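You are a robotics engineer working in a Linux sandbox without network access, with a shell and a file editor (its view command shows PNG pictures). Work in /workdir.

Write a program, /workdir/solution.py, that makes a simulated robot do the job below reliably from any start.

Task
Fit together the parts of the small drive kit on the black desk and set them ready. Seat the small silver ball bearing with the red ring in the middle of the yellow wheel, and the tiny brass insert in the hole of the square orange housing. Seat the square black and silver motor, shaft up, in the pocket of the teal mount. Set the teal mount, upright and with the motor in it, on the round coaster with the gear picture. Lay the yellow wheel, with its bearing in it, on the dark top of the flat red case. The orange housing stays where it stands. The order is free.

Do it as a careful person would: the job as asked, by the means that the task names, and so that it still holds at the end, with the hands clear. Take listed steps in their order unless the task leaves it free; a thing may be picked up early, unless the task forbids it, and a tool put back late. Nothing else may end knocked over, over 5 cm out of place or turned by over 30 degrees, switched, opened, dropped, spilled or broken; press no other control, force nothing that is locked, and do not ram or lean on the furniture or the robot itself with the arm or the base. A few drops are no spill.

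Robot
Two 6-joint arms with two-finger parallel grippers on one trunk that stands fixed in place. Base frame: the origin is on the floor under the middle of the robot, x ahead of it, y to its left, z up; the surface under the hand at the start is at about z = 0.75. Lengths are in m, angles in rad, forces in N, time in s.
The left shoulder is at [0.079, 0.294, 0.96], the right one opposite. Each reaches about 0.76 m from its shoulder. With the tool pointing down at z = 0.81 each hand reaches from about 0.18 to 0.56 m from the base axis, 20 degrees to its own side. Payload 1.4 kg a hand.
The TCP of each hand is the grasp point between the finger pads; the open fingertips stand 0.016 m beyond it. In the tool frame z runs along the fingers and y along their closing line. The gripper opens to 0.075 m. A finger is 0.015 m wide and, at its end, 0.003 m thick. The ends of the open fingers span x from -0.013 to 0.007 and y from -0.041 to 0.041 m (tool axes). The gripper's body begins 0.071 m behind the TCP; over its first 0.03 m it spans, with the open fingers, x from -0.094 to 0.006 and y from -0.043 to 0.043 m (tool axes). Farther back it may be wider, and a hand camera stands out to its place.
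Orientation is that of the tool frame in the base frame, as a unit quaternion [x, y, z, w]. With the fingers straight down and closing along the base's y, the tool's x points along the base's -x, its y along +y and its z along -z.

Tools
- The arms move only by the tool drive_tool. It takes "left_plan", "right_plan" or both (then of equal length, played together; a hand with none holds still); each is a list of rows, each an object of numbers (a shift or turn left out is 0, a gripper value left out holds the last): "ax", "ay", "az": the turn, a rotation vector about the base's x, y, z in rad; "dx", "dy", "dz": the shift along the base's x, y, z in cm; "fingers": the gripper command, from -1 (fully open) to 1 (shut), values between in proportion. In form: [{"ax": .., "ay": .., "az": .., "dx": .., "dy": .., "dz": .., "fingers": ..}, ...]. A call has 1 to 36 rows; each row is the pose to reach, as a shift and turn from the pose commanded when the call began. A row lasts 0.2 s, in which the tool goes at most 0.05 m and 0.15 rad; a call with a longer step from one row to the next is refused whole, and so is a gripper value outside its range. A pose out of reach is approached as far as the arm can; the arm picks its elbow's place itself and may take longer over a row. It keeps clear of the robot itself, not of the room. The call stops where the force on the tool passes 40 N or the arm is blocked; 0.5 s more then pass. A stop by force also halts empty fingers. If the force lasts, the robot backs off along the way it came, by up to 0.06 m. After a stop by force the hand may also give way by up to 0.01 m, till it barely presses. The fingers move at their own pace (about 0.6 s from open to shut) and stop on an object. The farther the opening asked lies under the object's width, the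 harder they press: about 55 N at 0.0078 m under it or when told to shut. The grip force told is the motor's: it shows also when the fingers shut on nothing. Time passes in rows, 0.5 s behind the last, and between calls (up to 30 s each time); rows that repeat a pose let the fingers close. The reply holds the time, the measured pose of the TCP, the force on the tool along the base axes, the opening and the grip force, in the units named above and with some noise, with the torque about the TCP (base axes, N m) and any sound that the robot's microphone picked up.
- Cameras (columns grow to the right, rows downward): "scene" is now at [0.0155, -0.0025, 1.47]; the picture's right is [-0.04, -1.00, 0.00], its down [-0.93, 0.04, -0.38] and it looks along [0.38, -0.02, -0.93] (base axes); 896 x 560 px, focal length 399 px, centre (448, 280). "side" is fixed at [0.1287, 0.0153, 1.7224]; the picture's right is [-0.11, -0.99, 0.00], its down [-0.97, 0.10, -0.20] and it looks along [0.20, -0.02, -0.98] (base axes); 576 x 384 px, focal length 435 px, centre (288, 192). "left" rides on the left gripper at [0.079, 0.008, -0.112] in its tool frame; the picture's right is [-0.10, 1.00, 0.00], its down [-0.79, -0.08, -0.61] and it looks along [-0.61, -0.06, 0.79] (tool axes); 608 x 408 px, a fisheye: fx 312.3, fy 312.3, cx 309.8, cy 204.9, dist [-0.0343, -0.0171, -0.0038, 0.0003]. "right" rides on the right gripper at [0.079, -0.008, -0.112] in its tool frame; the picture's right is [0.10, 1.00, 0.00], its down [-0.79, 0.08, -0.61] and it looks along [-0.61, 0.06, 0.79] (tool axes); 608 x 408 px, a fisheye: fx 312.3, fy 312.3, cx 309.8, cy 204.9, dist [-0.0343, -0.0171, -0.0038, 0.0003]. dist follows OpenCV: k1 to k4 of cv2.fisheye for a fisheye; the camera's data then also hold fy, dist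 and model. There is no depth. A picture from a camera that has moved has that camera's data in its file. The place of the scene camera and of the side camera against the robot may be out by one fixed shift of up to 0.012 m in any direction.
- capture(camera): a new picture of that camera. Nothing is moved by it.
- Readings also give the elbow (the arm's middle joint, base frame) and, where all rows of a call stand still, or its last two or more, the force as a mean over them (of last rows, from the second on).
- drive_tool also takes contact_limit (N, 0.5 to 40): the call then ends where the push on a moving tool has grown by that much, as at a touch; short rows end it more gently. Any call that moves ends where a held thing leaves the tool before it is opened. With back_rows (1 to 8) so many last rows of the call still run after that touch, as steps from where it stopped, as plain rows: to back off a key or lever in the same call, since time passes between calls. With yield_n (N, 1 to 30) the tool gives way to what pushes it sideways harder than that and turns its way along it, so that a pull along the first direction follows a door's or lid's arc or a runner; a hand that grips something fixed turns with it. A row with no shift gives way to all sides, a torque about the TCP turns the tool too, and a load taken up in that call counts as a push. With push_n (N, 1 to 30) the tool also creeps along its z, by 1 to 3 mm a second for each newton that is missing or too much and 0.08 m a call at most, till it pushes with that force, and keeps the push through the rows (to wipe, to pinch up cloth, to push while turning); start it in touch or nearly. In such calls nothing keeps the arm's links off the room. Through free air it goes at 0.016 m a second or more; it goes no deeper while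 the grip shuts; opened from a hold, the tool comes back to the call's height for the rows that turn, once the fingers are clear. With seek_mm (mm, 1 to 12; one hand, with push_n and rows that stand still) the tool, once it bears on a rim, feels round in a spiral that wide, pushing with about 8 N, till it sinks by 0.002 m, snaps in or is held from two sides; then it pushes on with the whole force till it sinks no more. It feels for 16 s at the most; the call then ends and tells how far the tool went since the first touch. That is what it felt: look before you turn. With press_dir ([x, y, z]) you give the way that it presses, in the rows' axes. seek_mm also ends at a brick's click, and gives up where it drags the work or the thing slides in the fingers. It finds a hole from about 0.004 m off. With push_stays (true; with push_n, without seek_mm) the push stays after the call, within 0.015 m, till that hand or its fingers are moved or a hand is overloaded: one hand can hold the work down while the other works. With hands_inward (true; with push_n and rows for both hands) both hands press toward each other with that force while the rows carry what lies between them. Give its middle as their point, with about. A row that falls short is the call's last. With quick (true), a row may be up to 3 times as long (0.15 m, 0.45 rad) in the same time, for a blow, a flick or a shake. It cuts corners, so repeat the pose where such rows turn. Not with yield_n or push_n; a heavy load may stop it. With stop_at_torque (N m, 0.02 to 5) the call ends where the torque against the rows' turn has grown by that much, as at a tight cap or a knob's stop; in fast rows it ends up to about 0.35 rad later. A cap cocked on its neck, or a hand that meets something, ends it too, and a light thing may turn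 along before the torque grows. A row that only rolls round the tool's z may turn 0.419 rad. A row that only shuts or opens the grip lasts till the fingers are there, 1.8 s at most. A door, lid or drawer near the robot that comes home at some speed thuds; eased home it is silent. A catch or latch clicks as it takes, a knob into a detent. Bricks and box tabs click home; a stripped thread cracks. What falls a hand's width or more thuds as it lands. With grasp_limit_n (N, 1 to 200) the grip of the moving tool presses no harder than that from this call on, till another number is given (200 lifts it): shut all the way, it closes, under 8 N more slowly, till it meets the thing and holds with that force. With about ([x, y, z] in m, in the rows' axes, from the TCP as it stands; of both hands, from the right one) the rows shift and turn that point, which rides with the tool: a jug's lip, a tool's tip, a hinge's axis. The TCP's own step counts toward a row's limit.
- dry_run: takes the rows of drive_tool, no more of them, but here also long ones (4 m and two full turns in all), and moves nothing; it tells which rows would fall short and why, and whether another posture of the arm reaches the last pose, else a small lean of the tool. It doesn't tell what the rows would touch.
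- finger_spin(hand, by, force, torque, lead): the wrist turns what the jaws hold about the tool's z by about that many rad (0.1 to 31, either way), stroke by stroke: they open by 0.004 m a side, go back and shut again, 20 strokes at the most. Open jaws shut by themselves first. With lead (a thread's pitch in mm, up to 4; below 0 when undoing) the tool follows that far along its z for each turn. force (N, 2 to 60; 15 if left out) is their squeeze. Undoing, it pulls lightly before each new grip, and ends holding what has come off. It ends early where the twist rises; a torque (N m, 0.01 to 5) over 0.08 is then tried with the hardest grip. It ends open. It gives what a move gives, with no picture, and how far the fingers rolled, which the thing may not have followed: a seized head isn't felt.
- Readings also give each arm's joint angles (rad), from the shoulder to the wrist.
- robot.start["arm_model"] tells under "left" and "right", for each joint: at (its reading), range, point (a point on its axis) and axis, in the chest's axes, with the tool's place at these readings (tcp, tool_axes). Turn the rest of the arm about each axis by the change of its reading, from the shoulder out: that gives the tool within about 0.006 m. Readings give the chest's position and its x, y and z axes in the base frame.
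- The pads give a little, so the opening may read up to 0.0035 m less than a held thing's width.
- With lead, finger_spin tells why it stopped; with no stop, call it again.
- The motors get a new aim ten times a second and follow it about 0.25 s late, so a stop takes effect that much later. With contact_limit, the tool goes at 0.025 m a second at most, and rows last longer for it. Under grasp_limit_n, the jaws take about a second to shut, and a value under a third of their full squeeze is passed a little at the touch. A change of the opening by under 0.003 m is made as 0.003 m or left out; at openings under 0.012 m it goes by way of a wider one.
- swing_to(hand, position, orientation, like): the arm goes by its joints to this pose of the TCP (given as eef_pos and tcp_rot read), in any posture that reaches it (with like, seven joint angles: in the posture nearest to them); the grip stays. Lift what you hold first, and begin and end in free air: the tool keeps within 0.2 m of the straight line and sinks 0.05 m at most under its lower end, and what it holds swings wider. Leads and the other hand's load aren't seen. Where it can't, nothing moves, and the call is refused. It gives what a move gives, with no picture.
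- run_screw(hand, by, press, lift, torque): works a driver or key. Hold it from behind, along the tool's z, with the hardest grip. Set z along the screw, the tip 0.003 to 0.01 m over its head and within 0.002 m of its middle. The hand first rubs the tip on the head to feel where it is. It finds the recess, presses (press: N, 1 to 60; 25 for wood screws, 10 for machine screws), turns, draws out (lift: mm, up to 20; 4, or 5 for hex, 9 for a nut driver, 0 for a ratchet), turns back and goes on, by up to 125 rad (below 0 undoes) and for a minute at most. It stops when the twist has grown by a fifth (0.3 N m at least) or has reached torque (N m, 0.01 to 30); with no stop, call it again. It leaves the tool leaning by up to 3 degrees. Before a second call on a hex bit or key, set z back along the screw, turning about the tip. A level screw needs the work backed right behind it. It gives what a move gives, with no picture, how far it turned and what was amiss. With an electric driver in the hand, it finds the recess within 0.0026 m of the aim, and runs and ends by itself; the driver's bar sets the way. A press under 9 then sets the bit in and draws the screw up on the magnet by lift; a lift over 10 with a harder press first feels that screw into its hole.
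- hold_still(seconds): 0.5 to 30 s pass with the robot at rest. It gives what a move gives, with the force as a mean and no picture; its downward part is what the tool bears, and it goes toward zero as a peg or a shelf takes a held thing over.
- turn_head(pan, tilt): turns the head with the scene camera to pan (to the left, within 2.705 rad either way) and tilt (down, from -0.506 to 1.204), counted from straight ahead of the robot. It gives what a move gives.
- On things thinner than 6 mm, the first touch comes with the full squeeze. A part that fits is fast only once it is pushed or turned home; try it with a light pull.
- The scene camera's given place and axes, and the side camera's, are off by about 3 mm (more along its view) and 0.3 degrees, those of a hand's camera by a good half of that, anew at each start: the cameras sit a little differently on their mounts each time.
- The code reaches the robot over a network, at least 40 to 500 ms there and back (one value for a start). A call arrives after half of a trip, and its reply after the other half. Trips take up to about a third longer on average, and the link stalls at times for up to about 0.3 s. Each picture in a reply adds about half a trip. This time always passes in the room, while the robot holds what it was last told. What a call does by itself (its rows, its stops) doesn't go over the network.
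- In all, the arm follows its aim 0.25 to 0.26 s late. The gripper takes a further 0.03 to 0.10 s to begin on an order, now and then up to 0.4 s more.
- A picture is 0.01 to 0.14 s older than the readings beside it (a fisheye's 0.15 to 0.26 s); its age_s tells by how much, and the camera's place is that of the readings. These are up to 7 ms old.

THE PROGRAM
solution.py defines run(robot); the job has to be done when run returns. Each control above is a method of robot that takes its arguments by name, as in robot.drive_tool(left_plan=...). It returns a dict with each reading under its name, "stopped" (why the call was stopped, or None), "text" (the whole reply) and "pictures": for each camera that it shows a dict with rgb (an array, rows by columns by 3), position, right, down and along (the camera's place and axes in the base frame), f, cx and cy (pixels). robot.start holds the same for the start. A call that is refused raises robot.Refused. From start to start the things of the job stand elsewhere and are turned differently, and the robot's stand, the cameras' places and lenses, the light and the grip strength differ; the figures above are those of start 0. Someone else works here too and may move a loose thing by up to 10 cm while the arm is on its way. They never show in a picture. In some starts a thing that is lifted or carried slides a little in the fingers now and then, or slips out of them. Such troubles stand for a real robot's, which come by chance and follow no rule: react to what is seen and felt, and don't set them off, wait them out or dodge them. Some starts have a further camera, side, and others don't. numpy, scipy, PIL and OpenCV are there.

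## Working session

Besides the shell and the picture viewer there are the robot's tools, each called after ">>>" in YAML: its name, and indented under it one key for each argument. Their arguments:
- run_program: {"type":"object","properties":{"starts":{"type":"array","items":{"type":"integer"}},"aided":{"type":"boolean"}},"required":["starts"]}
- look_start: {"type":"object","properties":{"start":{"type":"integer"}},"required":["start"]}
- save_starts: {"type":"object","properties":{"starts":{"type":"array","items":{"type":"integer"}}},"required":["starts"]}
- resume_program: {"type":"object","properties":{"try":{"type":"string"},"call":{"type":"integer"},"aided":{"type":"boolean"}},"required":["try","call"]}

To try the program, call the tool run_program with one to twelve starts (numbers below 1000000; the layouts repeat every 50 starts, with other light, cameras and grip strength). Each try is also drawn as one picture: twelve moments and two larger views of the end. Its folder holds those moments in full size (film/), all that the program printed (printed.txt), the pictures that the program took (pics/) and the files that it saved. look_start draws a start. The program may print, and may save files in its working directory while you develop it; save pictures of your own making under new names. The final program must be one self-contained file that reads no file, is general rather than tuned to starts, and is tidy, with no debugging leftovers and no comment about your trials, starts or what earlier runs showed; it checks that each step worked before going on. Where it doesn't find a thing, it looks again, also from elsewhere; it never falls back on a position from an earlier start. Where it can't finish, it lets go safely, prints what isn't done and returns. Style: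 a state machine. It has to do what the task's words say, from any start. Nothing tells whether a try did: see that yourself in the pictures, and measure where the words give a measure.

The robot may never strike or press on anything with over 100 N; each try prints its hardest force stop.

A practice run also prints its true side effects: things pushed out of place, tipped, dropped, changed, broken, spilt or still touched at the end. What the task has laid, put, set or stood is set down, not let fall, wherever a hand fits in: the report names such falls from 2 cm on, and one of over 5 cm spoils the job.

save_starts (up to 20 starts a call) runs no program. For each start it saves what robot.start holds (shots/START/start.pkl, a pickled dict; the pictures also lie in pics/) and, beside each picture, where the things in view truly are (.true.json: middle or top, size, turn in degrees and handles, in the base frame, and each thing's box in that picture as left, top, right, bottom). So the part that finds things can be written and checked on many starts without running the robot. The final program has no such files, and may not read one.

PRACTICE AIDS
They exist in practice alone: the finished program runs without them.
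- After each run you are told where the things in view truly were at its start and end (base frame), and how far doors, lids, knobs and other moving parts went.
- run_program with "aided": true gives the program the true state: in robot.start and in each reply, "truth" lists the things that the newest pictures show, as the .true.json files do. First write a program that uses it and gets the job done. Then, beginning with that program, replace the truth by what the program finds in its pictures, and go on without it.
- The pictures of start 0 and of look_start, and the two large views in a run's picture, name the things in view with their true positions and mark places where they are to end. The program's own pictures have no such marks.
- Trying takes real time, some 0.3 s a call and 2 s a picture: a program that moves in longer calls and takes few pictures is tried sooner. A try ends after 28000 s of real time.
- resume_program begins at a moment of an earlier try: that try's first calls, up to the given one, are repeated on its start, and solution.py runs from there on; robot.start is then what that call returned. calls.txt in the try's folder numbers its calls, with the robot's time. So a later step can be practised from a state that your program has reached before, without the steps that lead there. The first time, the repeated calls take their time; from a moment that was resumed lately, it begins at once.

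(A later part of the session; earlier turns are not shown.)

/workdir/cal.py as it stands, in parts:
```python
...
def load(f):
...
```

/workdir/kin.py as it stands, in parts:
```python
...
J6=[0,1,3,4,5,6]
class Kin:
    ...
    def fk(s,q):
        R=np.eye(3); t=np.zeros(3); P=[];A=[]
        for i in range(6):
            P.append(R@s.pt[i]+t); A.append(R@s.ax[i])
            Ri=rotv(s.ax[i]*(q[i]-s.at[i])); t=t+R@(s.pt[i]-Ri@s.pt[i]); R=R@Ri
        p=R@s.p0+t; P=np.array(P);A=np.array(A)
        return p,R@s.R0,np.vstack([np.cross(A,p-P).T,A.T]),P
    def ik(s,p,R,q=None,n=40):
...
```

```bash
cd /workdir && ls -la && cat kin.py cam.py dev.py e3.py
```

```text
total 131956
drwxr-xr-x  7 agent agent      4096 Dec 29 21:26 .
drwxr-xr-x 22 root  root       4096 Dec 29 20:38 ..
-rw-r--r--  1 agent agent 135021003 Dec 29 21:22 V.pkl
-rw-r--r--  1 agent agent      2810 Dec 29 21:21 ba.py
-rw-r--r--  1 agent agent      3670 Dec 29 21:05 cal.py
-rw-r--r--  1 agent agent      1350 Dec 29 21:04 cam.py
-rw-r--r--  1 agent agent      1401 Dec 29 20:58 dev.py
-rw-r--r--  1 agent agent      1321 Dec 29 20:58 e1.py
-rw-r--r--  1 agent agent       971 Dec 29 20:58 e2.py
-rw-r--r--  1 agent agent       841 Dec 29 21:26 e3.py
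-rw-r--r--  1 agent agent       776 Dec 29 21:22 em.py
-rw-r--r--  1 agent agent      1613 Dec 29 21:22 em2.py
-rw-r--r--  1 agent agent      2353 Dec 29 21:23 fing.py
-rw-r--r--  1 agent agent      1637 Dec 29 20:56 kin.py
drwxr-xr-x  2 agent agent      4096 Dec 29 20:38 pics
drwxr-xr-x 11 agent agent      4096 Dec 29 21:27 runs
drwxr-xr-x 42 agent agent      4096 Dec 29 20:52 shots
-rw-r--r--  1 agent agent      3879 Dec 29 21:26 solution.py
drwxr-xr-x  3 agent agent      4096 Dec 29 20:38 start0
-rw-r--r--  1 agent agent       280 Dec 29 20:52 tr.py
drwxr-xr-x  2 agent agent      4096 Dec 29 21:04 v
-rw-r--r--  1 agent agent      6840 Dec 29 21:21 vis.py
-rw-r--r--  1 agent agent       455 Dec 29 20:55 z.py
import numpy as np, math
from scipy.spatial.transform import Rotation as Rot
def rotv(w):
    t=math.sqrt(w[0]*w[0]+w[1]*w[1]+w[2]*w[2])
    K=np.array([[0,-w[2],w[1]],[w[2],0,-w[0]],[-w[1],w[0],0]],float)
    if t<1e-9: return np.eye(3)+K
    return np.eye(3)+math.sin(t)/t*K+(1-math.cos(t))/t/t*K@K
def logr(R): return Rot.from_matrix(R).as_rotvec()
DOWN=np.diag([-1.,1,-1])
def tool(yaw,tilt): return rotv([0,0,yaw])@rotv([0,-tilt,0])@DOWN
J6=[0,1,3,4,5,6]
class Kin:
    def __init__(s,start,h):
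        m=start['arm_model'][h]; C=np.array(start['chest position'])
        s.at=np.array(m['at'])[J6]; s.rng=np.array(m['range'])[J6]
        s.pt=np.array(m['point'])[J6]+C; s.ax=np.array(m['axis'])[J6]; s.ax/=np.linalg.norm(s.ax,axis=1)[:,None]
        s.p0=np.array(m['tcp'])+C; s.R0=Rot.from_matrix(np.array(m['tool_axes']).T).as_matrix()
    def fk(s,q):
        R=np.eye(3); t=np.zeros(3); P=[];A=[]
        for i in range(6):
            P.append(R@s.pt[i]+t); A.append(R@s.ax[i])
            Ri=rotv(s.ax[i]*(q[i]-s.at[i])); t=t+R@(s.pt[i]-Ri@s.pt[i]); R=R@Ri
        p=R@s.p0+t; P=np.array(P);A=np.array(A)
        return p,R@s.R0,np.vstack([np.cross(A,p-P).T,A.T]),P
    def ik(s,p,R,q=None,n=40):
        q=s.at.copy() if q is None else np.array(q,float)
        for _ in range(n):
            pp,RR,J,_=s.fk(q); e=np.r_[p-pp,logr(R@RR.T)*0.2]; J=J*np.array([1,1,1,.2,.2,.2])[:,None]
            if np.linalg.norm(e)<1e-5: break
            d=J.T@np.linalg.solve(J@J.T+(1e-6+0.02*e@e)*np.eye(6),e)
            d*=min(1,0.4/np.abs(d).max())
            q=np.clip(q+d,s.rng[:,0],s.rng[:,1])
        return q,np.linalg.norm(e)
import numpy as np, cv2, math
from kin import *
class Camera:
    def __init__(s,pic):
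        s.rgb=pic['rgb']; s.h,s.w=s.rgb.shape[:2]
        s.p=np.array(pic['position'],float)
        s.R=Rot.from_matrix(np.array([pic['right'],pic['down'],pic['along']],float).T).as_matrix()
        s.f=np.array([pic['f'],pic.get('fy',pic['f'])]); s.c=np.array([pic['cx'],pic['cy']])-0.5
        s.k=np.array(pic['dist']) if pic.get('model')=='fisheye' else None
    def image(s,C):
        if s.k is None: return C[...,:2]/np.maximum(C[...,2:],1e-3)*s.f+s.c
        r=np.hypot(C[...,0],C[...,1])+1e-12; t=np.minimum(np.arctan2(r,C[...,2]),1.35); u=t*t
        d=t*(1+u*(s.k[0]+u*(s.k[1]+u*(s.k[2]+u*s.k[3]))))
        return C[...,:2]*(d/r)[...,None]*s.f+s.c
    def project(s,X): return s.image((np.asarray(X)-s.p)@s.R)
    def ray(s,uv):
        m=(np.asarray(uv,float)-s.c)/s.f
        if s.k is None: C=np.concatenate([m,np.ones_like(m[...,:1])],-1)
        else:
            d=np.hypot(m[...,0],m[...,1])+1e-12; t=d.copy()
            for _ in range(8):
                u=np.minimum(t*t,2); t=d/(1+u*(s.k[0]+u*(s.k[1]+u*(s.k[2]+u*s.k[3]))))
            C=np.concatenate([m*(np.sin(t)/d)[...,None],np.cos(t)[...,None]],-1)
        return C@s.R.T
    def on_plane(s,uv,z):
        r=s.ray(uv); return s.p+r*((z-s.p[2])/np.minimum(r[...,2],-1e-3))[...,None]
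import pickle
class Dev:
    def __init__(s,robot):
        s.robot=robot; r=s.r=robot.start
        s.cmd={h:[np.array(r[h+'_eef_pos']),Rot.from_quat(r[h+'_tcp_rot']).as_matrix()] for h in ('left','right')}
        s.K={h:Kin(r,h) for h in s.cmd}
        s.log=[dict(kind='start',o=r)]
        s.T={t['name']:t for t in r.get('truth',[])}
    def go(s,h,p,R=None,f=None,hold=1,tag='',step=0.03,**kw):
        p=np.array(p,float)
        if R is None: R=s.cmd[h][1]
        q,e=s.K[h].ik(p,R)
        if e>1e-4 or q[2]<0.35: print('unreachable',h,p); return None
        d=p-s.cmd[h][0]; w=logr(R@s.cmd[h][1].T)
        n=max(1,math.ceil(np.linalg.norm(d)/step),math.ceil(np.linalg.norm(w)/0.12))
        rows=[]
        for k in list(range(1,n+1))+[n]*hold:
            t=k/n
            row=dict(dx=d[0]*t*100,dy=d[1]*t*100,dz=d[2]*t*100,ax=w[0]*t,ay=w[1]*t,az=w[2]*t)
            if f is not None: row['fingers']=f
            rows.append(row)
        o=s.r=s.robot.drive_tool(**{h+'_plan':rows},**kw)
        s.cmd[h]=[p,R]
        if o['stopped']: print('STOP',o['stopped'])
        s.log.append(dict(kind='go',h=h,p=p,R=R,o=o,tag=tag))
        return o
    def cap(s,c,tag=''):
        o=s.robot.capture(camera=c); s.log.append(dict(kind='cap',c=c,o=o,r=s.r,tag=tag))
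        for t in o.get('truth',[]): s.T[t['name']]=t
        return o
    def save(s): pickle.dump(s.log,open('log.pkl','wb'))
def run(robot):
    D=Dev(robot)
    D.go('right',[0.25,-0.42,0.98],tool(0,0))
    for p0,R0 in ((np.array([0.33,0.10,0.775]),tool(-0.4,0)),(np.array([0.47,0.05,0.775]),tool(-0.5,0.35))):
        D.go('left',p0+[0,0,.06],R0,f=1); D.go('left',p0,R0,step=.01); D.cap('left','press')
        for dz in (-4,-8,-12,-16,-22,-30,-38,-46):
            o=D.go('left',p0+[0,0,dz/1000],R0,hold=3,tag='press')
            if dz in (-16,-46): D.cap('left','press')
            if o['stopped']: break
        for d in ((8,0),(-8,0),(0,8),(0,-8)):
            o=D.go('left',p0+[d[0]/1000,d[1]/1000,-.035],R0,hold=3,tag='press')
        for w in ((.05,0,0),(0,.05,0),(0,-.05,0),(-.05,0,0)):
            o=D.go('left',p0+[0,0,-.035],rotv(w)@R0,hold=3,tag='press')
        D.go('left',p0+[0,0,.06],R0)
    D.go('left',[0.25,0.42,0.98],tool(0,0))
    D.save()
```

```bash
cd /workdir && cat vis.py && cat cal.py && cat fing.py && cat tr.py z.py
```

```text
from cam import *
DESK=0.75; UP=np.array([0,0,1.])
CH={'yellow':(.5,.5,-1),'orange':(1,0,-1),'teal':(-1,.5,.5),'red':(1,-.5,-.5),'grey':(.33,.34,.33),'warm':(.7,.3,0)}
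CN=list(CH)
def circle(r,n=32,c=(0,0)):
    a=(np.arange(n)+.5)*2*np.pi/n; N=np.c_[np.cos(a),np.sin(a)]; return N*r+c,N
def rect(a,b,n=8,cut=3):
    P=[];N=[]
    for (u,v,nx,ny) in ((a,b,1,0),(b,a,0,1),(a,b,-1,0),(b,a,0,-1)):
        t=np.linspace(-v+cut,v-cut,n); P.append(np.c_[nx*u-ny*t,ny*u+nx*t]); N.append(np.tile([nx,ny],(n,1)))
    return np.vstack(P),np.vstack(N).astype(float)
def prism(outline,z0,z1):
    P,N=outline; N,i=np.unique(N.round(6),axis=0,return_index=True)
    return np.vstack([np.c_[N,0*N[:,0],(P[i]*N).sum(1)/1000],[0,0,1,z1/1000],[0,0,-1,-z0/1000]])
class Shape:
    def __init__(s,solids,edges,turn=0):
        s.solids=solids; s.turn=turn; s.groups=[e[0] for e in edges]
        s.P=np.vstack([np.c_[o[0],np.full(len(o[0]),z)]/1000 for _,o,z,_,_,_ in edges])
        s.N=np.vstack([np.c_[o[1],np.zeros(len(o[1]))] for _,o,*_ in edges])
        rep=lambda f:np.concatenate([np.full(len(e[1][0]),f(i,e)) for i,e in enumerate(edges)])
        s.g=rep(lambda i,e:i); s.ch=rep(lambda i,e:CN.index(e[3])); s.sign=rep(lambda i,e:e[4]); s.side=rep(lambda i,e:e[5])
        s.r=np.hypot(*s.P[:,:2].T).max(); s.hgt=s.P[:,2].max()
def holes():
    o=[circle(1.5,6,(x,y)) for x in (-15.5,15.5) for y in (-15.5,15.5)]
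    return np.vstack([a for a,b in o]),np.vstack([b for a,b in o])
FAR,NEAR,ALL=-1,1,0
SH={
'wheel':Shape([prism(circle(22,16),0,16)],[('top',circle(22),16,'yellow',1,FAR),('bot',circle(22),0,'yellow',1,NEAR),('bore',circle(11.6,24),16,'warm',-1,ALL)]),
'housing':Shape([prism(rect(25,25),0,20),prism(circle(11,16),20,23.5)],[('top',rect(25,25),20,'orange',1,FAR),('bot',rect(25,25),0,'orange',1,NEAR),('hole',circle(5.6,20),23.5,'warm',-1,ALL)],np.pi/2),
'mount':Shape([prism(rect(45,28),0,5),prism(rect(28,28),5,25)],[('top',rect(28,28),25,'teal',1,FAR),('ftop',rect(45,28,12),5,'teal',1,FAR),('bot',rect(45,28,12),0,'teal',1,NEAR),('rim',rect(23.3,23.3),25,'teal',-1,ALL)],np.pi),
'coaster':Shape([prism(circle(50,16),0,8)],[('top',circle(50,40),8,'grey',1,FAR),('ring',circle(44,40),8,'grey',-1,ALL)]),
'case':Shape([prism(rect(62,35),0,20)],[('top',rect(62,35,8,15),17,'red',1,FAR),('bot',rect(62,35,8,15),1,'red',1,NEAR),('lid',rect(54,27,8,12),20,'red',-1,ALL)],np.pi),
'bearing':Shape([prism(circle(11,16),0,7)],[('top',circle(11,24),7,'grey',1,FAR),('red',circle(8.8,24),7,'red',1,ALL),('redin',circle(6,16),7,'red',-1,ALL),('hole',circle(4,12),7,'grey',-1,ALL)]),
'insert':Shape([prism(circle(4.4,16),0,9)],[('top',circle(4.4,20),9,'orange',1,ALL),('hole',circle(1.7,10),9,'warm',-1,ALL)]),
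'motor':Shape([prism(rect(21,21),0,38),prism(circle(2.5,8),38,60)],[('top',rect(21,21),38,'grey',1,FAR),('cap',rect(21,21),31,'grey',1,NEAR),('holes',holes(),38,'grey',-1,ALL)],np.pi/2),
}
TN={'wheel':'idler wheel','housing':'sensor housing','mount':'motor mount','coaster':'coaster','case':'memory card case','bearing':'ball bearing','insert':'threaded insert','motor':'stepper motor'}
def crossing(planes,R,p,eye,X,margin):
    o=(eye-p)@R; d=(X-eye)@R
    den=d@planes[:,:3].T; num=planes[:,3]+margin-planes[:,:3]@o
    t=num/np.where(np.abs(den)<1e-12,1e-12,den)
    t0=np.where(den<0,t,0).max(1); t1=np.where(den>=0,t,9).min(1)
    return np.where(t0<t1,t0,np.inf)
def hull(pts):
    from scipy.spatial import ConvexHull
    E=np.unique(ConvexHull(np.array(pts)/1000).equations.round(6),axis=0); return E*[1,1,1,-1]
def finger(sg): return hull([(x,sg*y,z) for x,y,z in [(2,0,16),(-10,0,16),(2,3,16),(-10,3,16),(6,0,-60),(-60,0,-60),(6,20,-60),(-60,20,-60),(6,0,-75),(6,20,-75),(-60,0,-75),(-60,20,-75)]])
FING=[finger(1),finger(-1)]; PALM=hull([(x,y,z) for x in (-94,8) for y in (-50,50) for z in (-66,-140)])
def hand_solids(R,p,w): return [(FING[0],R,p+R[:,1]*w/2),(FING[1],R,p-R[:,1]*w/2),(PALM,R,p)]
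class View(Camera):
    def __init__(s,pic):
        super().__init__(pic); s._c={}; s.blocks=[]
    def chan(s,k):
        if k not in s._c: s._c[k]=s.rgb.astype(np.float32)@np.float32(CH[CN[k]])
        return s._c[k]
    def grad(s,k):
        if ('g',k) not in s._c:
            b=cv2.GaussianBlur(s.chan(k),(0,0),0.9); g=np.dstack([cv2.Sobel(b,-1,1,0,scale=1/8),cv2.Sobel(b,-1,0,1,scale=1/8)])
            s._c['g',k]=g/(np.linalg.norm(g,axis=2,keepdims=True)+3.0)
        return s._c['g',k]
    def outline(s,sh,R,p,others=()):
        X=sh.P@R.T+p; N=sh.N@R.T; e=s.p-X; dist=np.linalg.norm(e,axis=1); facing=(N*e).sum(1)/dist
        ok=(sh.side==0)|(facing*sh.side>0.03*(sh.side>0))
        uv=s.project(X); t=s.project(X+np.cross(R[:,2],N)*1e-4)-uv
        n=np.c_[-t[:,1],t[:,0]]; n/=np.linalg.norm(n,axis=1)[:,None]+1e-12
        n*=np.sign(((s.project(X+N*1e-4)-uv)*n).sum(1))[:,None]
        Y=X+np.where((sh.side!=0)[:,None],N,e/dist[:,None]*2)*0.002
        for pl in sh.solids:
            c=crossing(pl,R,p,s.p,Y,-0.0003); ok&=np.where(sh.side==0,c>1,np.isinf(c))
        ok&=(uv[:,0]>3)&(uv[:,1]>3)&(uv[:,0]<s.w-4)&(uv[:,1]<s.h-4)
        if s.k is not None: ok&=np.linalg.norm(uv-s.c,axis=1)<292
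        for pl,Ro,po in list(others)+s.blocks: ok&=crossing(pl,Ro,po,s.p,X,0.001)>1
        return np.flatnonzero(ok),X[ok],uv[ok],n[ok]
    def slide(s,sh,i,uv,n,reach):
        S=np.zeros((2*reach+1,2*reach+1),np.float32)
        for k in np.unique(sh.ch[i]):
            if ('p',k) not in s._c: s._c['p',k]=np.pad(s.grad(k),((90,90),(90,90),(0,0)))
            G=s._c['p',k]; m=sh.ch[i]==k
            for (u,v),d in zip(np.rint(uv[m]).astype(int)+90,(-n[m]*sh.sign[i][m,None]).astype(np.float32)):
                S+=G[v-reach:v+reach+1,u-reach:u+reach+1]@d
        return S/len(i)
    def edges(s,sh,i,uv,n,reach):
        t=np.arange(-reach-2.5,reach+2.51,0.25); prof=np.zeros((len(i),len(t)),np.float32); tg=np.c_[-n[:,1],n[:,0]]
        for k in np.unique(sh.ch[i]):
            m=sh.ch[i]==k
            for o in (-.7,0,.7):
                Q=((uv[m]+tg[m]*o)[:,None]+n[m][:,None]*t[:,None]).astype(np.float32)
                prof[m]+=cv2.remap(s.chan(k),Q[...,0],Q[...,1],cv2.INTER_CUBIC,borderMode=cv2.BORDER_REPLICATE)/3
        from scipy.ndimage import gaussian_filter1d
        g=-gaussian_filter1d(prof,2.6,axis=1,order=1,mode='nearest')*4*sh.sign[i][:,None]
        peak=(g[:,1:-1]>g[:,:-2])&(g[:,1:-1]>=g[:,2:])&(np.abs(t[1:-1])<=reach)&(g[:,1:-1]>2.5)
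        sc=np.where(peak,np.sqrt(np.abs(g[:,1:-1]))/(1+(t[1:-1]/(0.6*reach))**2),0); j=sc.argmax(1)+1; r=np.arange(len(i))
        a,b,c=g[r,j-1],g[r,j],g[r,j+1]; off=t[j]+0.125*(a-c)/np.minimum(a-2*b+c,-1e-6)
        return np.where(sc.max(1)>0,off,0),np.where(sc.max(1)>0,b,0)
    def slope(s,X,n):
        uv=s.project(X); return np.stack([((s.project(X+e*1e-5)-uv)*n).sum(1)/1e-5 for e in np.eye(3)],1)
def rz(a): return rotv([0,0,a])
from vis import *; from z import *; import pickle,glob,sys
np.set_printoptions(precision=2,suppress=True,linewidth=200)
def pose_of(t): return rz(np.radians(t['yaw'])),np.array([t['centre'][0],t['centre'][1],0.75])
def load(f):
    L=pickle.load(open(f,'rb')); T={}; out=[]
    for e in L:
        for t in e['o'].get('truth',[]): T[t['name']]=t
        if e['kind']!='cap' or e['c'] not in ('left','right'): continue
        v=View(e['o']['pictures'][e['c']]); h=e['c']; r=e['r']
        v.hand=h; v.q=np.array(r[h+'_joint angles'])[J6]; v.Rt=Rot.from_quat(r[h+'_tcp_rot']).as_matrix(); v.pt=np.array(r[h+'_eef_pos']); v.wd=r[h+'_gripper_width']
        v.R0=v.R.copy(); v.p0=v.p.copy(); v.T={n:T[TN[n]] for n in SH if TN[n] in T}; v.tag=e['tag']; v.K=Kin(L[0]['o'],h); v.force=r[h+'_wrist_force']
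        out.append(v)
    return out
def setblocks(v):
    D=v.R@v.R0.T; v.blocks=hand_solids(D@v.Rt,v.p+D@(v.pt-v.p0),v.wd)
def others(P,n): return [(pl,*P[m]) for m in P if m!=n for pl in SH[m].solids]
def fit(v,P):
    for reach in (40,8):
        setblocks(v); A=[];b=[]
        for n in ('wheel','housing','mount','coaster','case','bearing'):
            if n not in P: continue
            i,X,uv,nn=v.outline(SH[n],*P[n],others(P,n))
            if len(i)<20: continue
            S=v.slide(SH[n],i,uv,nn,reach); j=np.unravel_index(S.argmax(),S.shape)
            if S.max()<0.45: continue
            c=X.mean(0)[None]
            for d,o in (((1,0),j[1]-reach),((0,1),j[0]-reach)):
                g=v.slope(c,np.array([d]))[0]; A.append(-np.r_[g,np.cross(c[0]-v.p,g)]/1.5); b.append(o/1.5)
        if not A: return False
        A=np.array(A);b=np.array(b); w=np.ones(len(b))
        for _ in range(5):
            x=np.linalg.solve(A.T@(A*w[:,None])+np.diag([1/.008**2]*3+[1/.05**2]*3),A.T@(b*w)); w=1/(1+((A@x-b)/2)**2)
        v.p=v.p+x[:3]; v.R=rotv(x[3:])@v.R
    for reach in (4,3,2,2):
        setblocks(v); M=measure(v,P,reach)
        A=np.vstack([m['Jc'] for m in M]); b=np.concatenate([m['off'] for m in M]); w0=np.concatenate([m['w'] for m in M]); w=w0
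        for _ in range(4):
            x=np.linalg.solve(A.T@(A*w[:,None])+np.diag([1/.008**2]*3+[1/.05**2]*3),A.T@(b*w)); w=w0/(1+((A@x-b)/0.8)**2)
        v.p=v.p+x[:3]; v.R=rotv(x[3:])@v.R
    return True
def measure(v,P,reach):
    M=[]
    for n in P:
        i,X,uv,nn=v.outline(SH[n],*P[n],others(P,n))
        if len(i)<8: continue
        off,st=v.edges(SH[n],i,uv,nn,reach); g=v.slope(X,nn)
        M.append(dict(n=n,i=i,X=X,uv=uv,nn=nn,off=off,w=st**2/(st**2+25),g=g,Jc=-np.c_[g,np.cross(X-v.p,g)]))
    return M
def draw(v,P,z=3,M=None):
    im=cv2.resize(v.rgb[...,::-1],None,fx=z,fy=z,interpolation=cv2.INTER_CUBIC)
    for m in M or measure(v,P,2):
        for u,n,o,w in zip(m['uv'],m['nn'],m['off'],m['w']):
            cv2.circle(im,tuple(np.rint(((u+.5)*z-.5)*8).astype(int)),10,(0,255,0) if w>0 and abs(o)<.7 else (255,0,255),-1,cv2.LINE_AA,3)
    for pl,R,p in v.blocks:
        from scipy.spatial import HalfspaceIntersection
        yy,xx=np.mgrid[0:v.h:2,0:v.w:2]; X=v.p+v.ray(np.c_[xx.ravel(),yy.ravel()])
        m=np.isfinite(crossing(pl,R,p,v.p,X,0)).reshape(xx.shape).astype(np.uint8)
        cs,_=cv2.findContours(m,cv2.RETR_LIST,cv2.CHAIN_APPROX_NONE); cv2.drawContours(im,[c*2*z+z//2 for c in cs],-1,(255,255,0),1)
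    return im
if __name__=='__main__':
    V=load('runs/005_start23/log.pkl'); ims=[]
    for v in V:
        P={n:pose_of(t) for n,t in v.T.items()}
        ok=fit(v,P); D=v.R@v.R0.T
        print(v.hand,v.tag[:8],ok,(v.p+D@(v.pt-v.p0)-v.pt)*1000,np.degrees(logr(D)))
        v.P=P
    grid([draw(V[k],V[k].P)[:1000] for k in (11,22)],1,'v/a.png')
from cal import *; from tr import *
V=pickle.load(open('V.pkl','rb'))
def gm(rgb):
    b=cv2.GaussianBlur(np.log(rgb.astype(np.float32)+10),(0,0),0.8); g=np.sqrt((cv2.Sobel(b,-1,1,0)**2+cv2.Sobel(b,-1,0,1)**2).mean(2)); return g/(g+0.5)
S=[]
for run in range(6):
  for h in ('left','right'):
    vs=[v for v in V if v.run==run and v.hand==h]; v=vs[0]
    S.append((np.mean([gm(v.rgb) for v in vs],0),v,np.mean([(v.p0-v.pt)@v.Rt for v in vs],0),Rot.from_matrix([v.Rt.T@v.R0 for v in vs]).mean().as_matrix(),np.mean([v.wd for v in vs]),h))
for i in range(40):
    s=start(i)
    for h in ('left','right'):
        v=View(s['pictures'][h]); Rt=Rot.from_quat(s[h+'_tcp_rot']).as_matrix()
        S.append((gm(v.rgb),v,(v.p-s[h+'_eef_pos'])@Rt,Rt.T@v.R,0.075,h))
for h in ('left','right'):
    print(h,np.mean([s[2] for s in S if s[5]==h],0)*1000,np.std([s[2] for s in S if s[5]==h],0)*1000,np.degrees(Rot.from_matrix([s[3] for s in S if s[5]==h]).as_rotvec().std(0)))
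zi=np.array([14,10,4,-4,-12,-20,-28,-36,-44.]); zo=np.array([14,10,4,-4,-12,-20,-28,-36,-44.])
P=np.vstack([np.c_[np.interp(-zi,[-16,60],[-8,-60]),0*zi,zi],np.c_[0*zo+5,np.interp(-zo,[-16,10,60],[2,6,21]),zo],[[1,0,16],[-3,0,16],[5,1,16]]])/1000
Dm=np.array([[-1,0,0]]*9+[[0,1,0]]*9+[[0,0,1]]*3,float)
def pts(P,w): return np.vstack([P+[0,w/2,0],(P+[0,w/2,0])*[1,-1,1]])
def samp(G,uv): return cv2.remap(G,uv[...,0].astype(np.float32),uv[...,1].astype(np.float32),cv2.INTER_LINEAR)
def fitoff(s,P):
    G,v,pc,Rc,w,h=s; X=pts(P,w); t=np.zeros(3)
    for step,n in ((.001,8),(.0004,3),(.0001,4)):
        g=np.mgrid[-n:n+1,-n:n+1,-n:n+1].reshape(3,-1).T*step+t
        sc=samp(G,v.image((X[None]-pc-g[:,None])@Rc)).mean(1); t=g[sc.argmax()]
    return t,sc.max()
for it in range(8):
    T=[fitoff(s,P) for s in S]; prof=0; d=np.linspace(-.003,.003,61)
    for s,(t,sc) in list(zip(S,T))[:12]:
        X=np.stack([pts(P+Dm*a,s[4]) for a in d]); prof=prof+samp(s[0],s[1].image((X-s[2]-t)@s[3]))
    prof=prof[:,:len(P)]+prof[:,len(P):]; P+=Dm*d[prof.argmax(0)][:,None]
    m=np.median([t for t,_ in T],0)*[1,0,1]; P-=m
T=np.array([t for t,_ in T]); print((P*1000).round(1).tolist()); 
for h in ('left','right'):
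    a=T[[s[5]==h for s in S]]*1000; print(h,a.mean(0),a.std(0),np.abs(a).max(0))
for k,i in enumerate([10,16,23,29,3,5]):
    for j in (0,1): print(T[2*k+j]*1000,T[12+2*i+j]*1000)
import json,glob,pickle,numpy as np
def truth(i):
    d={}
    for f in glob.glob(f'shots/{i}/pics/*.true.json'):
        for t in json.load(open(f))['things']:
            d.setdefault(t['name'],t)
    return d
def start(i): return pickle.load(open(f'shots/{i}/start.pkl','rb'))
import cv2,numpy as np
def crop(f,x,y,r=60,S=450):
    im=cv2.imread(f) if isinstance(f,str) else f
    im=cv2.copyMakeBorder(im,200,200,200,200,cv2.BORDER_CONSTANT)
    x=int(x)+200;y=int(y)+200
    return cv2.resize(im[y-r:y+r,x-r:x+r],(S,S),interpolation=cv2.INTER_CUBIC)
def grid(ims,n,out):
    ims=list(ims)
    while len(ims)%n: ims.append(np.zeros_like(ims[0]))
    cv2.imwrite(out,np.vstack([np.hstack(ims[k:k+n]) for k in range(0,len(ims),n)]))
```

```bash
cd /workdir && export OMP_NUM_THREADS=1 OPENBLAS_NUM_THREADS=1 && cat > a6.py <<'E'
from cal import *
L=pickle.load(open('runs/006_start0/log.pkl','rb'))
K=Kin(L[0]['o'],'left')
print(L[0]['o']['arm_model']['left'])
for e in L:
    if e['kind']=='go' and e['h']=='left':
        o=e['o']; q=np.array(o['left_joint angles'])[J6]; qc,_=K.ik(e['p'],e['R'],q)
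        p,R,J,_=K.fk(q)
        F=np.array(o.get('left_mean force',o['left_wrist_force'])); M=np.array(o['left_moment'])
        tau=J.T@np.r_[F,M]
        print((e['p']*1000).round(0),'d',((np.array(o['left_eef_pos'])-e['p'])*1000).round(1),'dq',((q-qc)*1000).round(1),'F',F,'tau',tau.round(2))
print(L[5]['o']['text'])
E
timeout 100 python a6.py
```

```text
{'at': [0.30107, 0.25953, 0.0, 1.58528, 1.29783, 1.57429, 0.30089], 'range': [[-2.58309, 3.01942], [-1.53589, 2.05949], [0.0, 0.0], [0.03491, 3.05433], [-1.53589, 1.53589], [0.03491, 3.10669], [-2.05949, 2.05949]], 'point': [[0.06, 0.3, -0.0409], [0.0791, 0.294, 0.0], [0.0791, 0.294, 0.0], [0.1438, 0.274, 0.2552], [0.3845, 0.1992, 0.2467], [0.4222, 0.1875, 0.1726], [0.3845, 0.1994, 0.1374]], 'axis': [[0.0, 0.0, -1.0], [0.2965, 0.955, 0.0], [0.0, 0.0, 0.0], [0.2965, 0.955, 0.0], [0.2965, 0.955, 0.0], [0.955, -0.2965, -0.001], [-0.0001, -0.0036, 1.0]], 'slides': [False, False, False, False, False, False, False], 'tcp': [0.3405, 0.1999, 0.0064], 'tool_axes': [[-1.0, 0.0002, -0.0001], [0.0002, 1.0, 0.0036], [0.0001, 0.0036, -1.0]]}
[330. 100. 835.] d [ 1.8 -0.8  4.6] dq [ -1.9 -14.2  -1.    1.5   0.2   5.1] F [-0.5  0.9  1.4] tau [-0.16 -0.31  0.08  0.3   0.06 -0.01]
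[330. 100. 775.] d [ 2.1 -2.2  4.5] dq [  0.1 -15.4   0.1  -2.4   0.2   7.1] F [1.2 0.3 1.9] tau [-0.36 -0.69 -0.57 -0.06  0.08  0.01]
[330. 100. 771.] d [ 1.2 -1.5  3.9] dq [  0.1 -15.8   3.9  -3.8   0.2   5.1] F [-0.52  0.57  1.95] tau [-0.09 -0.45  0.01  0.28 -0.02  0.03]
[330. 100. 767.] d [ 2.  -1.9  4.6] dq [  0.1 -16.3   1.   -0.3   0.2   5.1] F [ 0.3  -0.18  1.86] tau [-0.04 -0.66 -0.43 -0.01 -0.03  0.03]
[330. 100. 763.] d [ 2.  -1.7  4.2] dq [  0.1 -14.    2.2   0.1   0.2   5.1] F [-0.8   0.81  3.2 ] tau [-0.08 -0.84 -0.09  0.36 -0.    0.  ]
[330. 100. 759.] d [ 2.  -1.8  8. ] dq [  0.1 -23.8  -0.2  10.3   0.2   5.1] F [-0.78  0.63  5.14] tau [-0.07 -1.43 -0.38  0.46 -0.08  0.05]
[330. 100. 753.] d [ 1.9 -1.9 13.8] dq [  0.1 -36.8  -3.5  28.6   0.2   5.1] F [-1.69  1.08  8.34] tau [ 0.04 -2.32 -0.54  0.76 -0.08 -0.  ]
[330. 100. 745.] d [ 1.4 -2.5 21.2] dq [  2.1 -56.2 -11.   54.6   0.2   5.1] F [-3.16  2.85 12.46] tau [-0.17 -3.2  -0.28  1.47 -0.   -0.02]
[330. 100. 737.] d [ 1.5 -2.3 28.9] dq [  0.1 -75.2 -13.6  78.2   0.2   5.1] F [-3.94  3.05 17.1 ] tau [-0.04 -4.5  -0.67  1.87 -0.08 -0.05]
[330. 100. 729.] d [ 2.1 -1.7 36.8] dq [  0.1 -92.7 -18.2 104.3   0.2   5.1] F [-4.63  3.03 21.56] tau [ 0.05 -5.82 -1.12  2.19 -0.11  0.02]
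[338. 100. 740.] d [-5.1 -1.1 26.1] dq [  8.  -67.4  -7.   82.7  -1.8   9. ] F [-5.38  2.28 14.61] tau [ 0.43 -3.57  0.05  2.02 -0.23  0.03]
[322. 100. 740.] d [ 8.9 -2.7 26.4] dq [ -7.3 -61.6 -29.6  68.6   3.2 -10.3] F [ 3.35 -0.52 14.07] tau [-0.48 -4.95 -3.32 -0.1   0.1  -0.1 ]
[330. 108. 740.] d [ 2.7 -8.4 26. ] dq [ 10.6 -65.  -21.   63.4  -8.8   7.6] F [-3.56 -0.24 14.8 ] tau [ 0.74 -4.18 -1.21  1.21 -0.39  0.12]
[330.  92. 740.] d [ 1.3  4.5 26.1] dq [-10.  -66.  -11.6  84.9   5.2 -13. ] F [-2.36  4.15 14.91] tau [-0.59 -3.93 -0.56  1.68  0.21 -0.19]
[330. 100. 740.] d [ 1.7 -2.6 26.1] dq [ -5.6 -59.4 -22.   76.3 -18.3 -13.2] F [-2.74  2.48 14.35] tau [-0.08 -3.88 -0.7   1.56 -0.03 -0.11]
[330. 100. 740.] d [ 2.8 -1.8 26.4] dq [  3.3 -60.4 -23.6  79.    9.3   0.9] F [-3.18  1.57 14.37] tau [ 0.25 -4.03 -0.86  1.45 -0.09 -0.04]
[330. 100. 740.] d [ 1.3 -2.3 26.2] dq [ -3.8 -53.1 -38.5 100.5 -15.   -7.2] F [ 1.98 -0.86 15.18] tau [-0.15 -5.12 -3.13  0.15 -0.02 -0.03]
[330. 100. 740.] d [ 2.4 -1.  26.4] dq [  0.3 -63.3 -23.8  83.4   4.6  -3.3] F [-0.87  0.23 15.08] tau [ 0.15 -4.49 -1.89  0.89 -0.09 -0.01]
[330. 100. 835.] d [-3.1  2.7 -5.3] dq [ -3.9   6.8  16.  -10.5  -6.8  -6.9] F [ 0.5  0.1 -2.3] tau [-0.09  0.65  0.26 -0.21  0.02 -0.05]
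[470.  50. 835.] d [-4.4  0.8  1.3] dq [  0.2 -15.8  22.3  -3.6  -4.9   5.2] F [-4.6  1.3  0.1] tau [ 0.61  0.54  1.47  1.12 -0.26  0.07]
[470.  50. 775.] d [ 1.1 -2.4  7.9] dq [  0.2 -16.5  -1.3   5.8  -2.9   5.2] F [ 0.9 -0.5  2. ] tau [-0.05 -1.07 -0.86 -0.29 -0.03  0.05]
[470.  50. 771.] d [ 0.9 -2.5  7.6] dq [  0.2 -15.3  -2.8   7.   -2.9   5.2] F [-0.41 -0.32  1.57] tau [ 0.24 -0.62 -0.28  0.05 -0.1   0.02]
[470.  50. 767.] d [ 1.  -2.4  7.6] dq [  0.2 -16.1  -1.    7.   -2.9   5.2] F [-1.58  0.44  2.23] tau [ 0.26 -0.69  0.03  0.33 -0.11 -0.02]
[470.  50. 763.] d [ 0.4 -2.4  5.8] dq [  2.2 -12.2  -3.9  10.   -2.9   5.2] F [-0.51  0.46  1.25] tau [-0.07 -0.42 -0.05  0.14 -0.    0.01]
[470.  50. 759.] d [ 1.5 -2.7  7.5] dq [  0.2 -13.3  -6.5   9.8  -2.9   5.2] F [-2.22  1.12  2.54] tau [ 0.08 -0.63  0.31  0.55 -0.03  0.02]
[470.  50. 753.] d [ 1.5 -2.7 13.2] dq [  0.2 -25.8 -10.1  25.8  -2.9   5.2] F [-2.43  1.12  5.01] tau [ 0.11 -1.79 -0.33  0.44 -0.01  0.04]
[470.  50. 745.] d [ 1.6 -2.5 20.5] dq [  2.2 -41.  -13.8  46.8  -2.9   5.2] F [-4.98  2.59  8.45] tau [ 0.19 -2.86 -0.21  0.94 -0.04  0.01]
[470.  50. 737.] d [ 1.6 -2.5 28.2] dq [  2.2 -58.7 -16.6  65.2  -2.9   5.2] F [-3.33  1.68 12.02] tau [ 0.1  -4.78 -1.73  0.43 -0.05  0.06]
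[470.  50. 729.] d [ 1.4 -2.8 35.9] dq [  2.2 -74.9 -18.4  84.2  -2.9   5.2] F [-5.55  3.29 15.33] tau [ 0.05 -5.8  -1.61  0.93 -0.03 -0.  ]
[478.  50. 740.] d [-5.8 -2.6 25.4] dq [  9.1 -61.1   2.5  64.7  -3.8   6.6] F [-9.49  3.81 10.58] tau [ 0.77 -2.99  0.86  1.96 -0.16  0.08]
[462.  50. 740.] d [ 8.  -4.2 25.4] dq [ -3.9 -47.7 -24.2  39.6  -6.   -6.3] F [ 1.76 -0.79  9.63] tau [-0.06 -4.72 -3.16 -0.82  0.02 -0.06]
[470.  58. 740.] d [ 1.7 -9.5 25.4] dq [ 10.1 -54.3  -8.   33.5  -9.8   7.1] F [-7.63  2.07  9.76] tau [ 1.   -3.1   0.16  1.28 -0.3   0.12]
[470.  42. 740.] d [ 0.4  2.9 25.3] dq [ -7.3 -59.2  -1.2  59.1  -4.8  -8.4] F [-8.18  5.88 10.85] tau [-0.28 -3.09  0.81  1.95  0.07 -0.09]
[470.  50. 740.] d [ 1.5 -3.3 25.1] dq [ -0.3 -54.8  -7.3  46.6 -12.1   1.5] F [-7.98  4.38  9.92] tau [ 0.2  -2.86  0.69  1.78 -0.06  0.02]
[470.  50. 740.] d [ 2.1 -2.6 25.7] dq [  4.7 -56.   -5.8  43.9   5.7   0.9] F [-7.51  3.61  9.6 ] tau [ 0.35 -2.87  0.48  1.64 -0.06  0.06]
[470.  50. 740.] d [ 1.  -3.  25.2] dq [ -0.5 -47.5 -25.6  72.5  -9.9   0.7] F [ 0.04 -0.22 11.12] tau [ 0.05 -5.03 -2.87 -0.47 -0.03  0.05]
[470.  50. 740.] d [ 1.2 -2.2 25.4] dq [  5.1 -57.5  -6.7  49.9   9.8  -0.2] F [-8.94  4.21 10.75] tau [ 0.49 -3.1   0.75  1.77 -0.09  0.02]
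[470.  50. 835.] d [-2.6  2.3 -4.8] dq [-3.8  5.2  9.3  0.4 -6.9 -1.8] F [ 2.6 -0.6 -1.8] tau [-0.34  0.51 -0.3  -0.52  0.06 -0.07]
[250. 420. 980.] d [ 0.8 -0.5 -1.6] dq [-1.8  7.6  0.1 -2.4 -4.8  0.1] F [-1.4 -0.8 -2.1] tau [-0.03  0.38  0.82  0.28 -0.08  0.04]
clock: 8.7
left_eef_pos: [0.3312, 0.0985, 0.7749]
left_tcp_rot: [0.196, 0.981, -0.003, 0.007]
left_wrist_force: [-0.2, -0.1, 1.4]
left_mean force: [-0.52, 0.57, 1.95]
left_moment: [-0.01, 0.04, 0.04]
left_gripper_width: 0.0
left_grasp_force: 35.2
left_joint angles: [0.611, 0.644, 0.0, 1.829, 0.653, 1.571, 0.216]
left_elbow: [0.2058, 0.198, 1.171]
right_eef_pos: [0.2498, -0.42, 0.979]
right_tcp_rot: [0.002, 1.0, -0.005, 0.002]
right_wrist_force: [-1.1, 1.6, -2.3]
right_mean force: [-1.95, 1.49, -1.2]
right_moment: [-0.09, -0.03, -0.02]
right_gripper_width: 0.075
right_grasp_force: 0.0
right_joint angles: [-0.469, -0.042, 0.0, 1.871, 1.306, 1.58, -0.466]
right_elbow: [0.068, -0.3041, 1.224]
left joints allow a turn about the tool's z of: [2.269, -1.92]
chest position: [0.0001, 0.0002, 0.96]
chest axes: [[1.0, 0.0, 0.0], [0.0, 1.0, 0.0], [0.0, 0.0, 1.0]]
head pan, tilt: [-0.04, 1.185]
```

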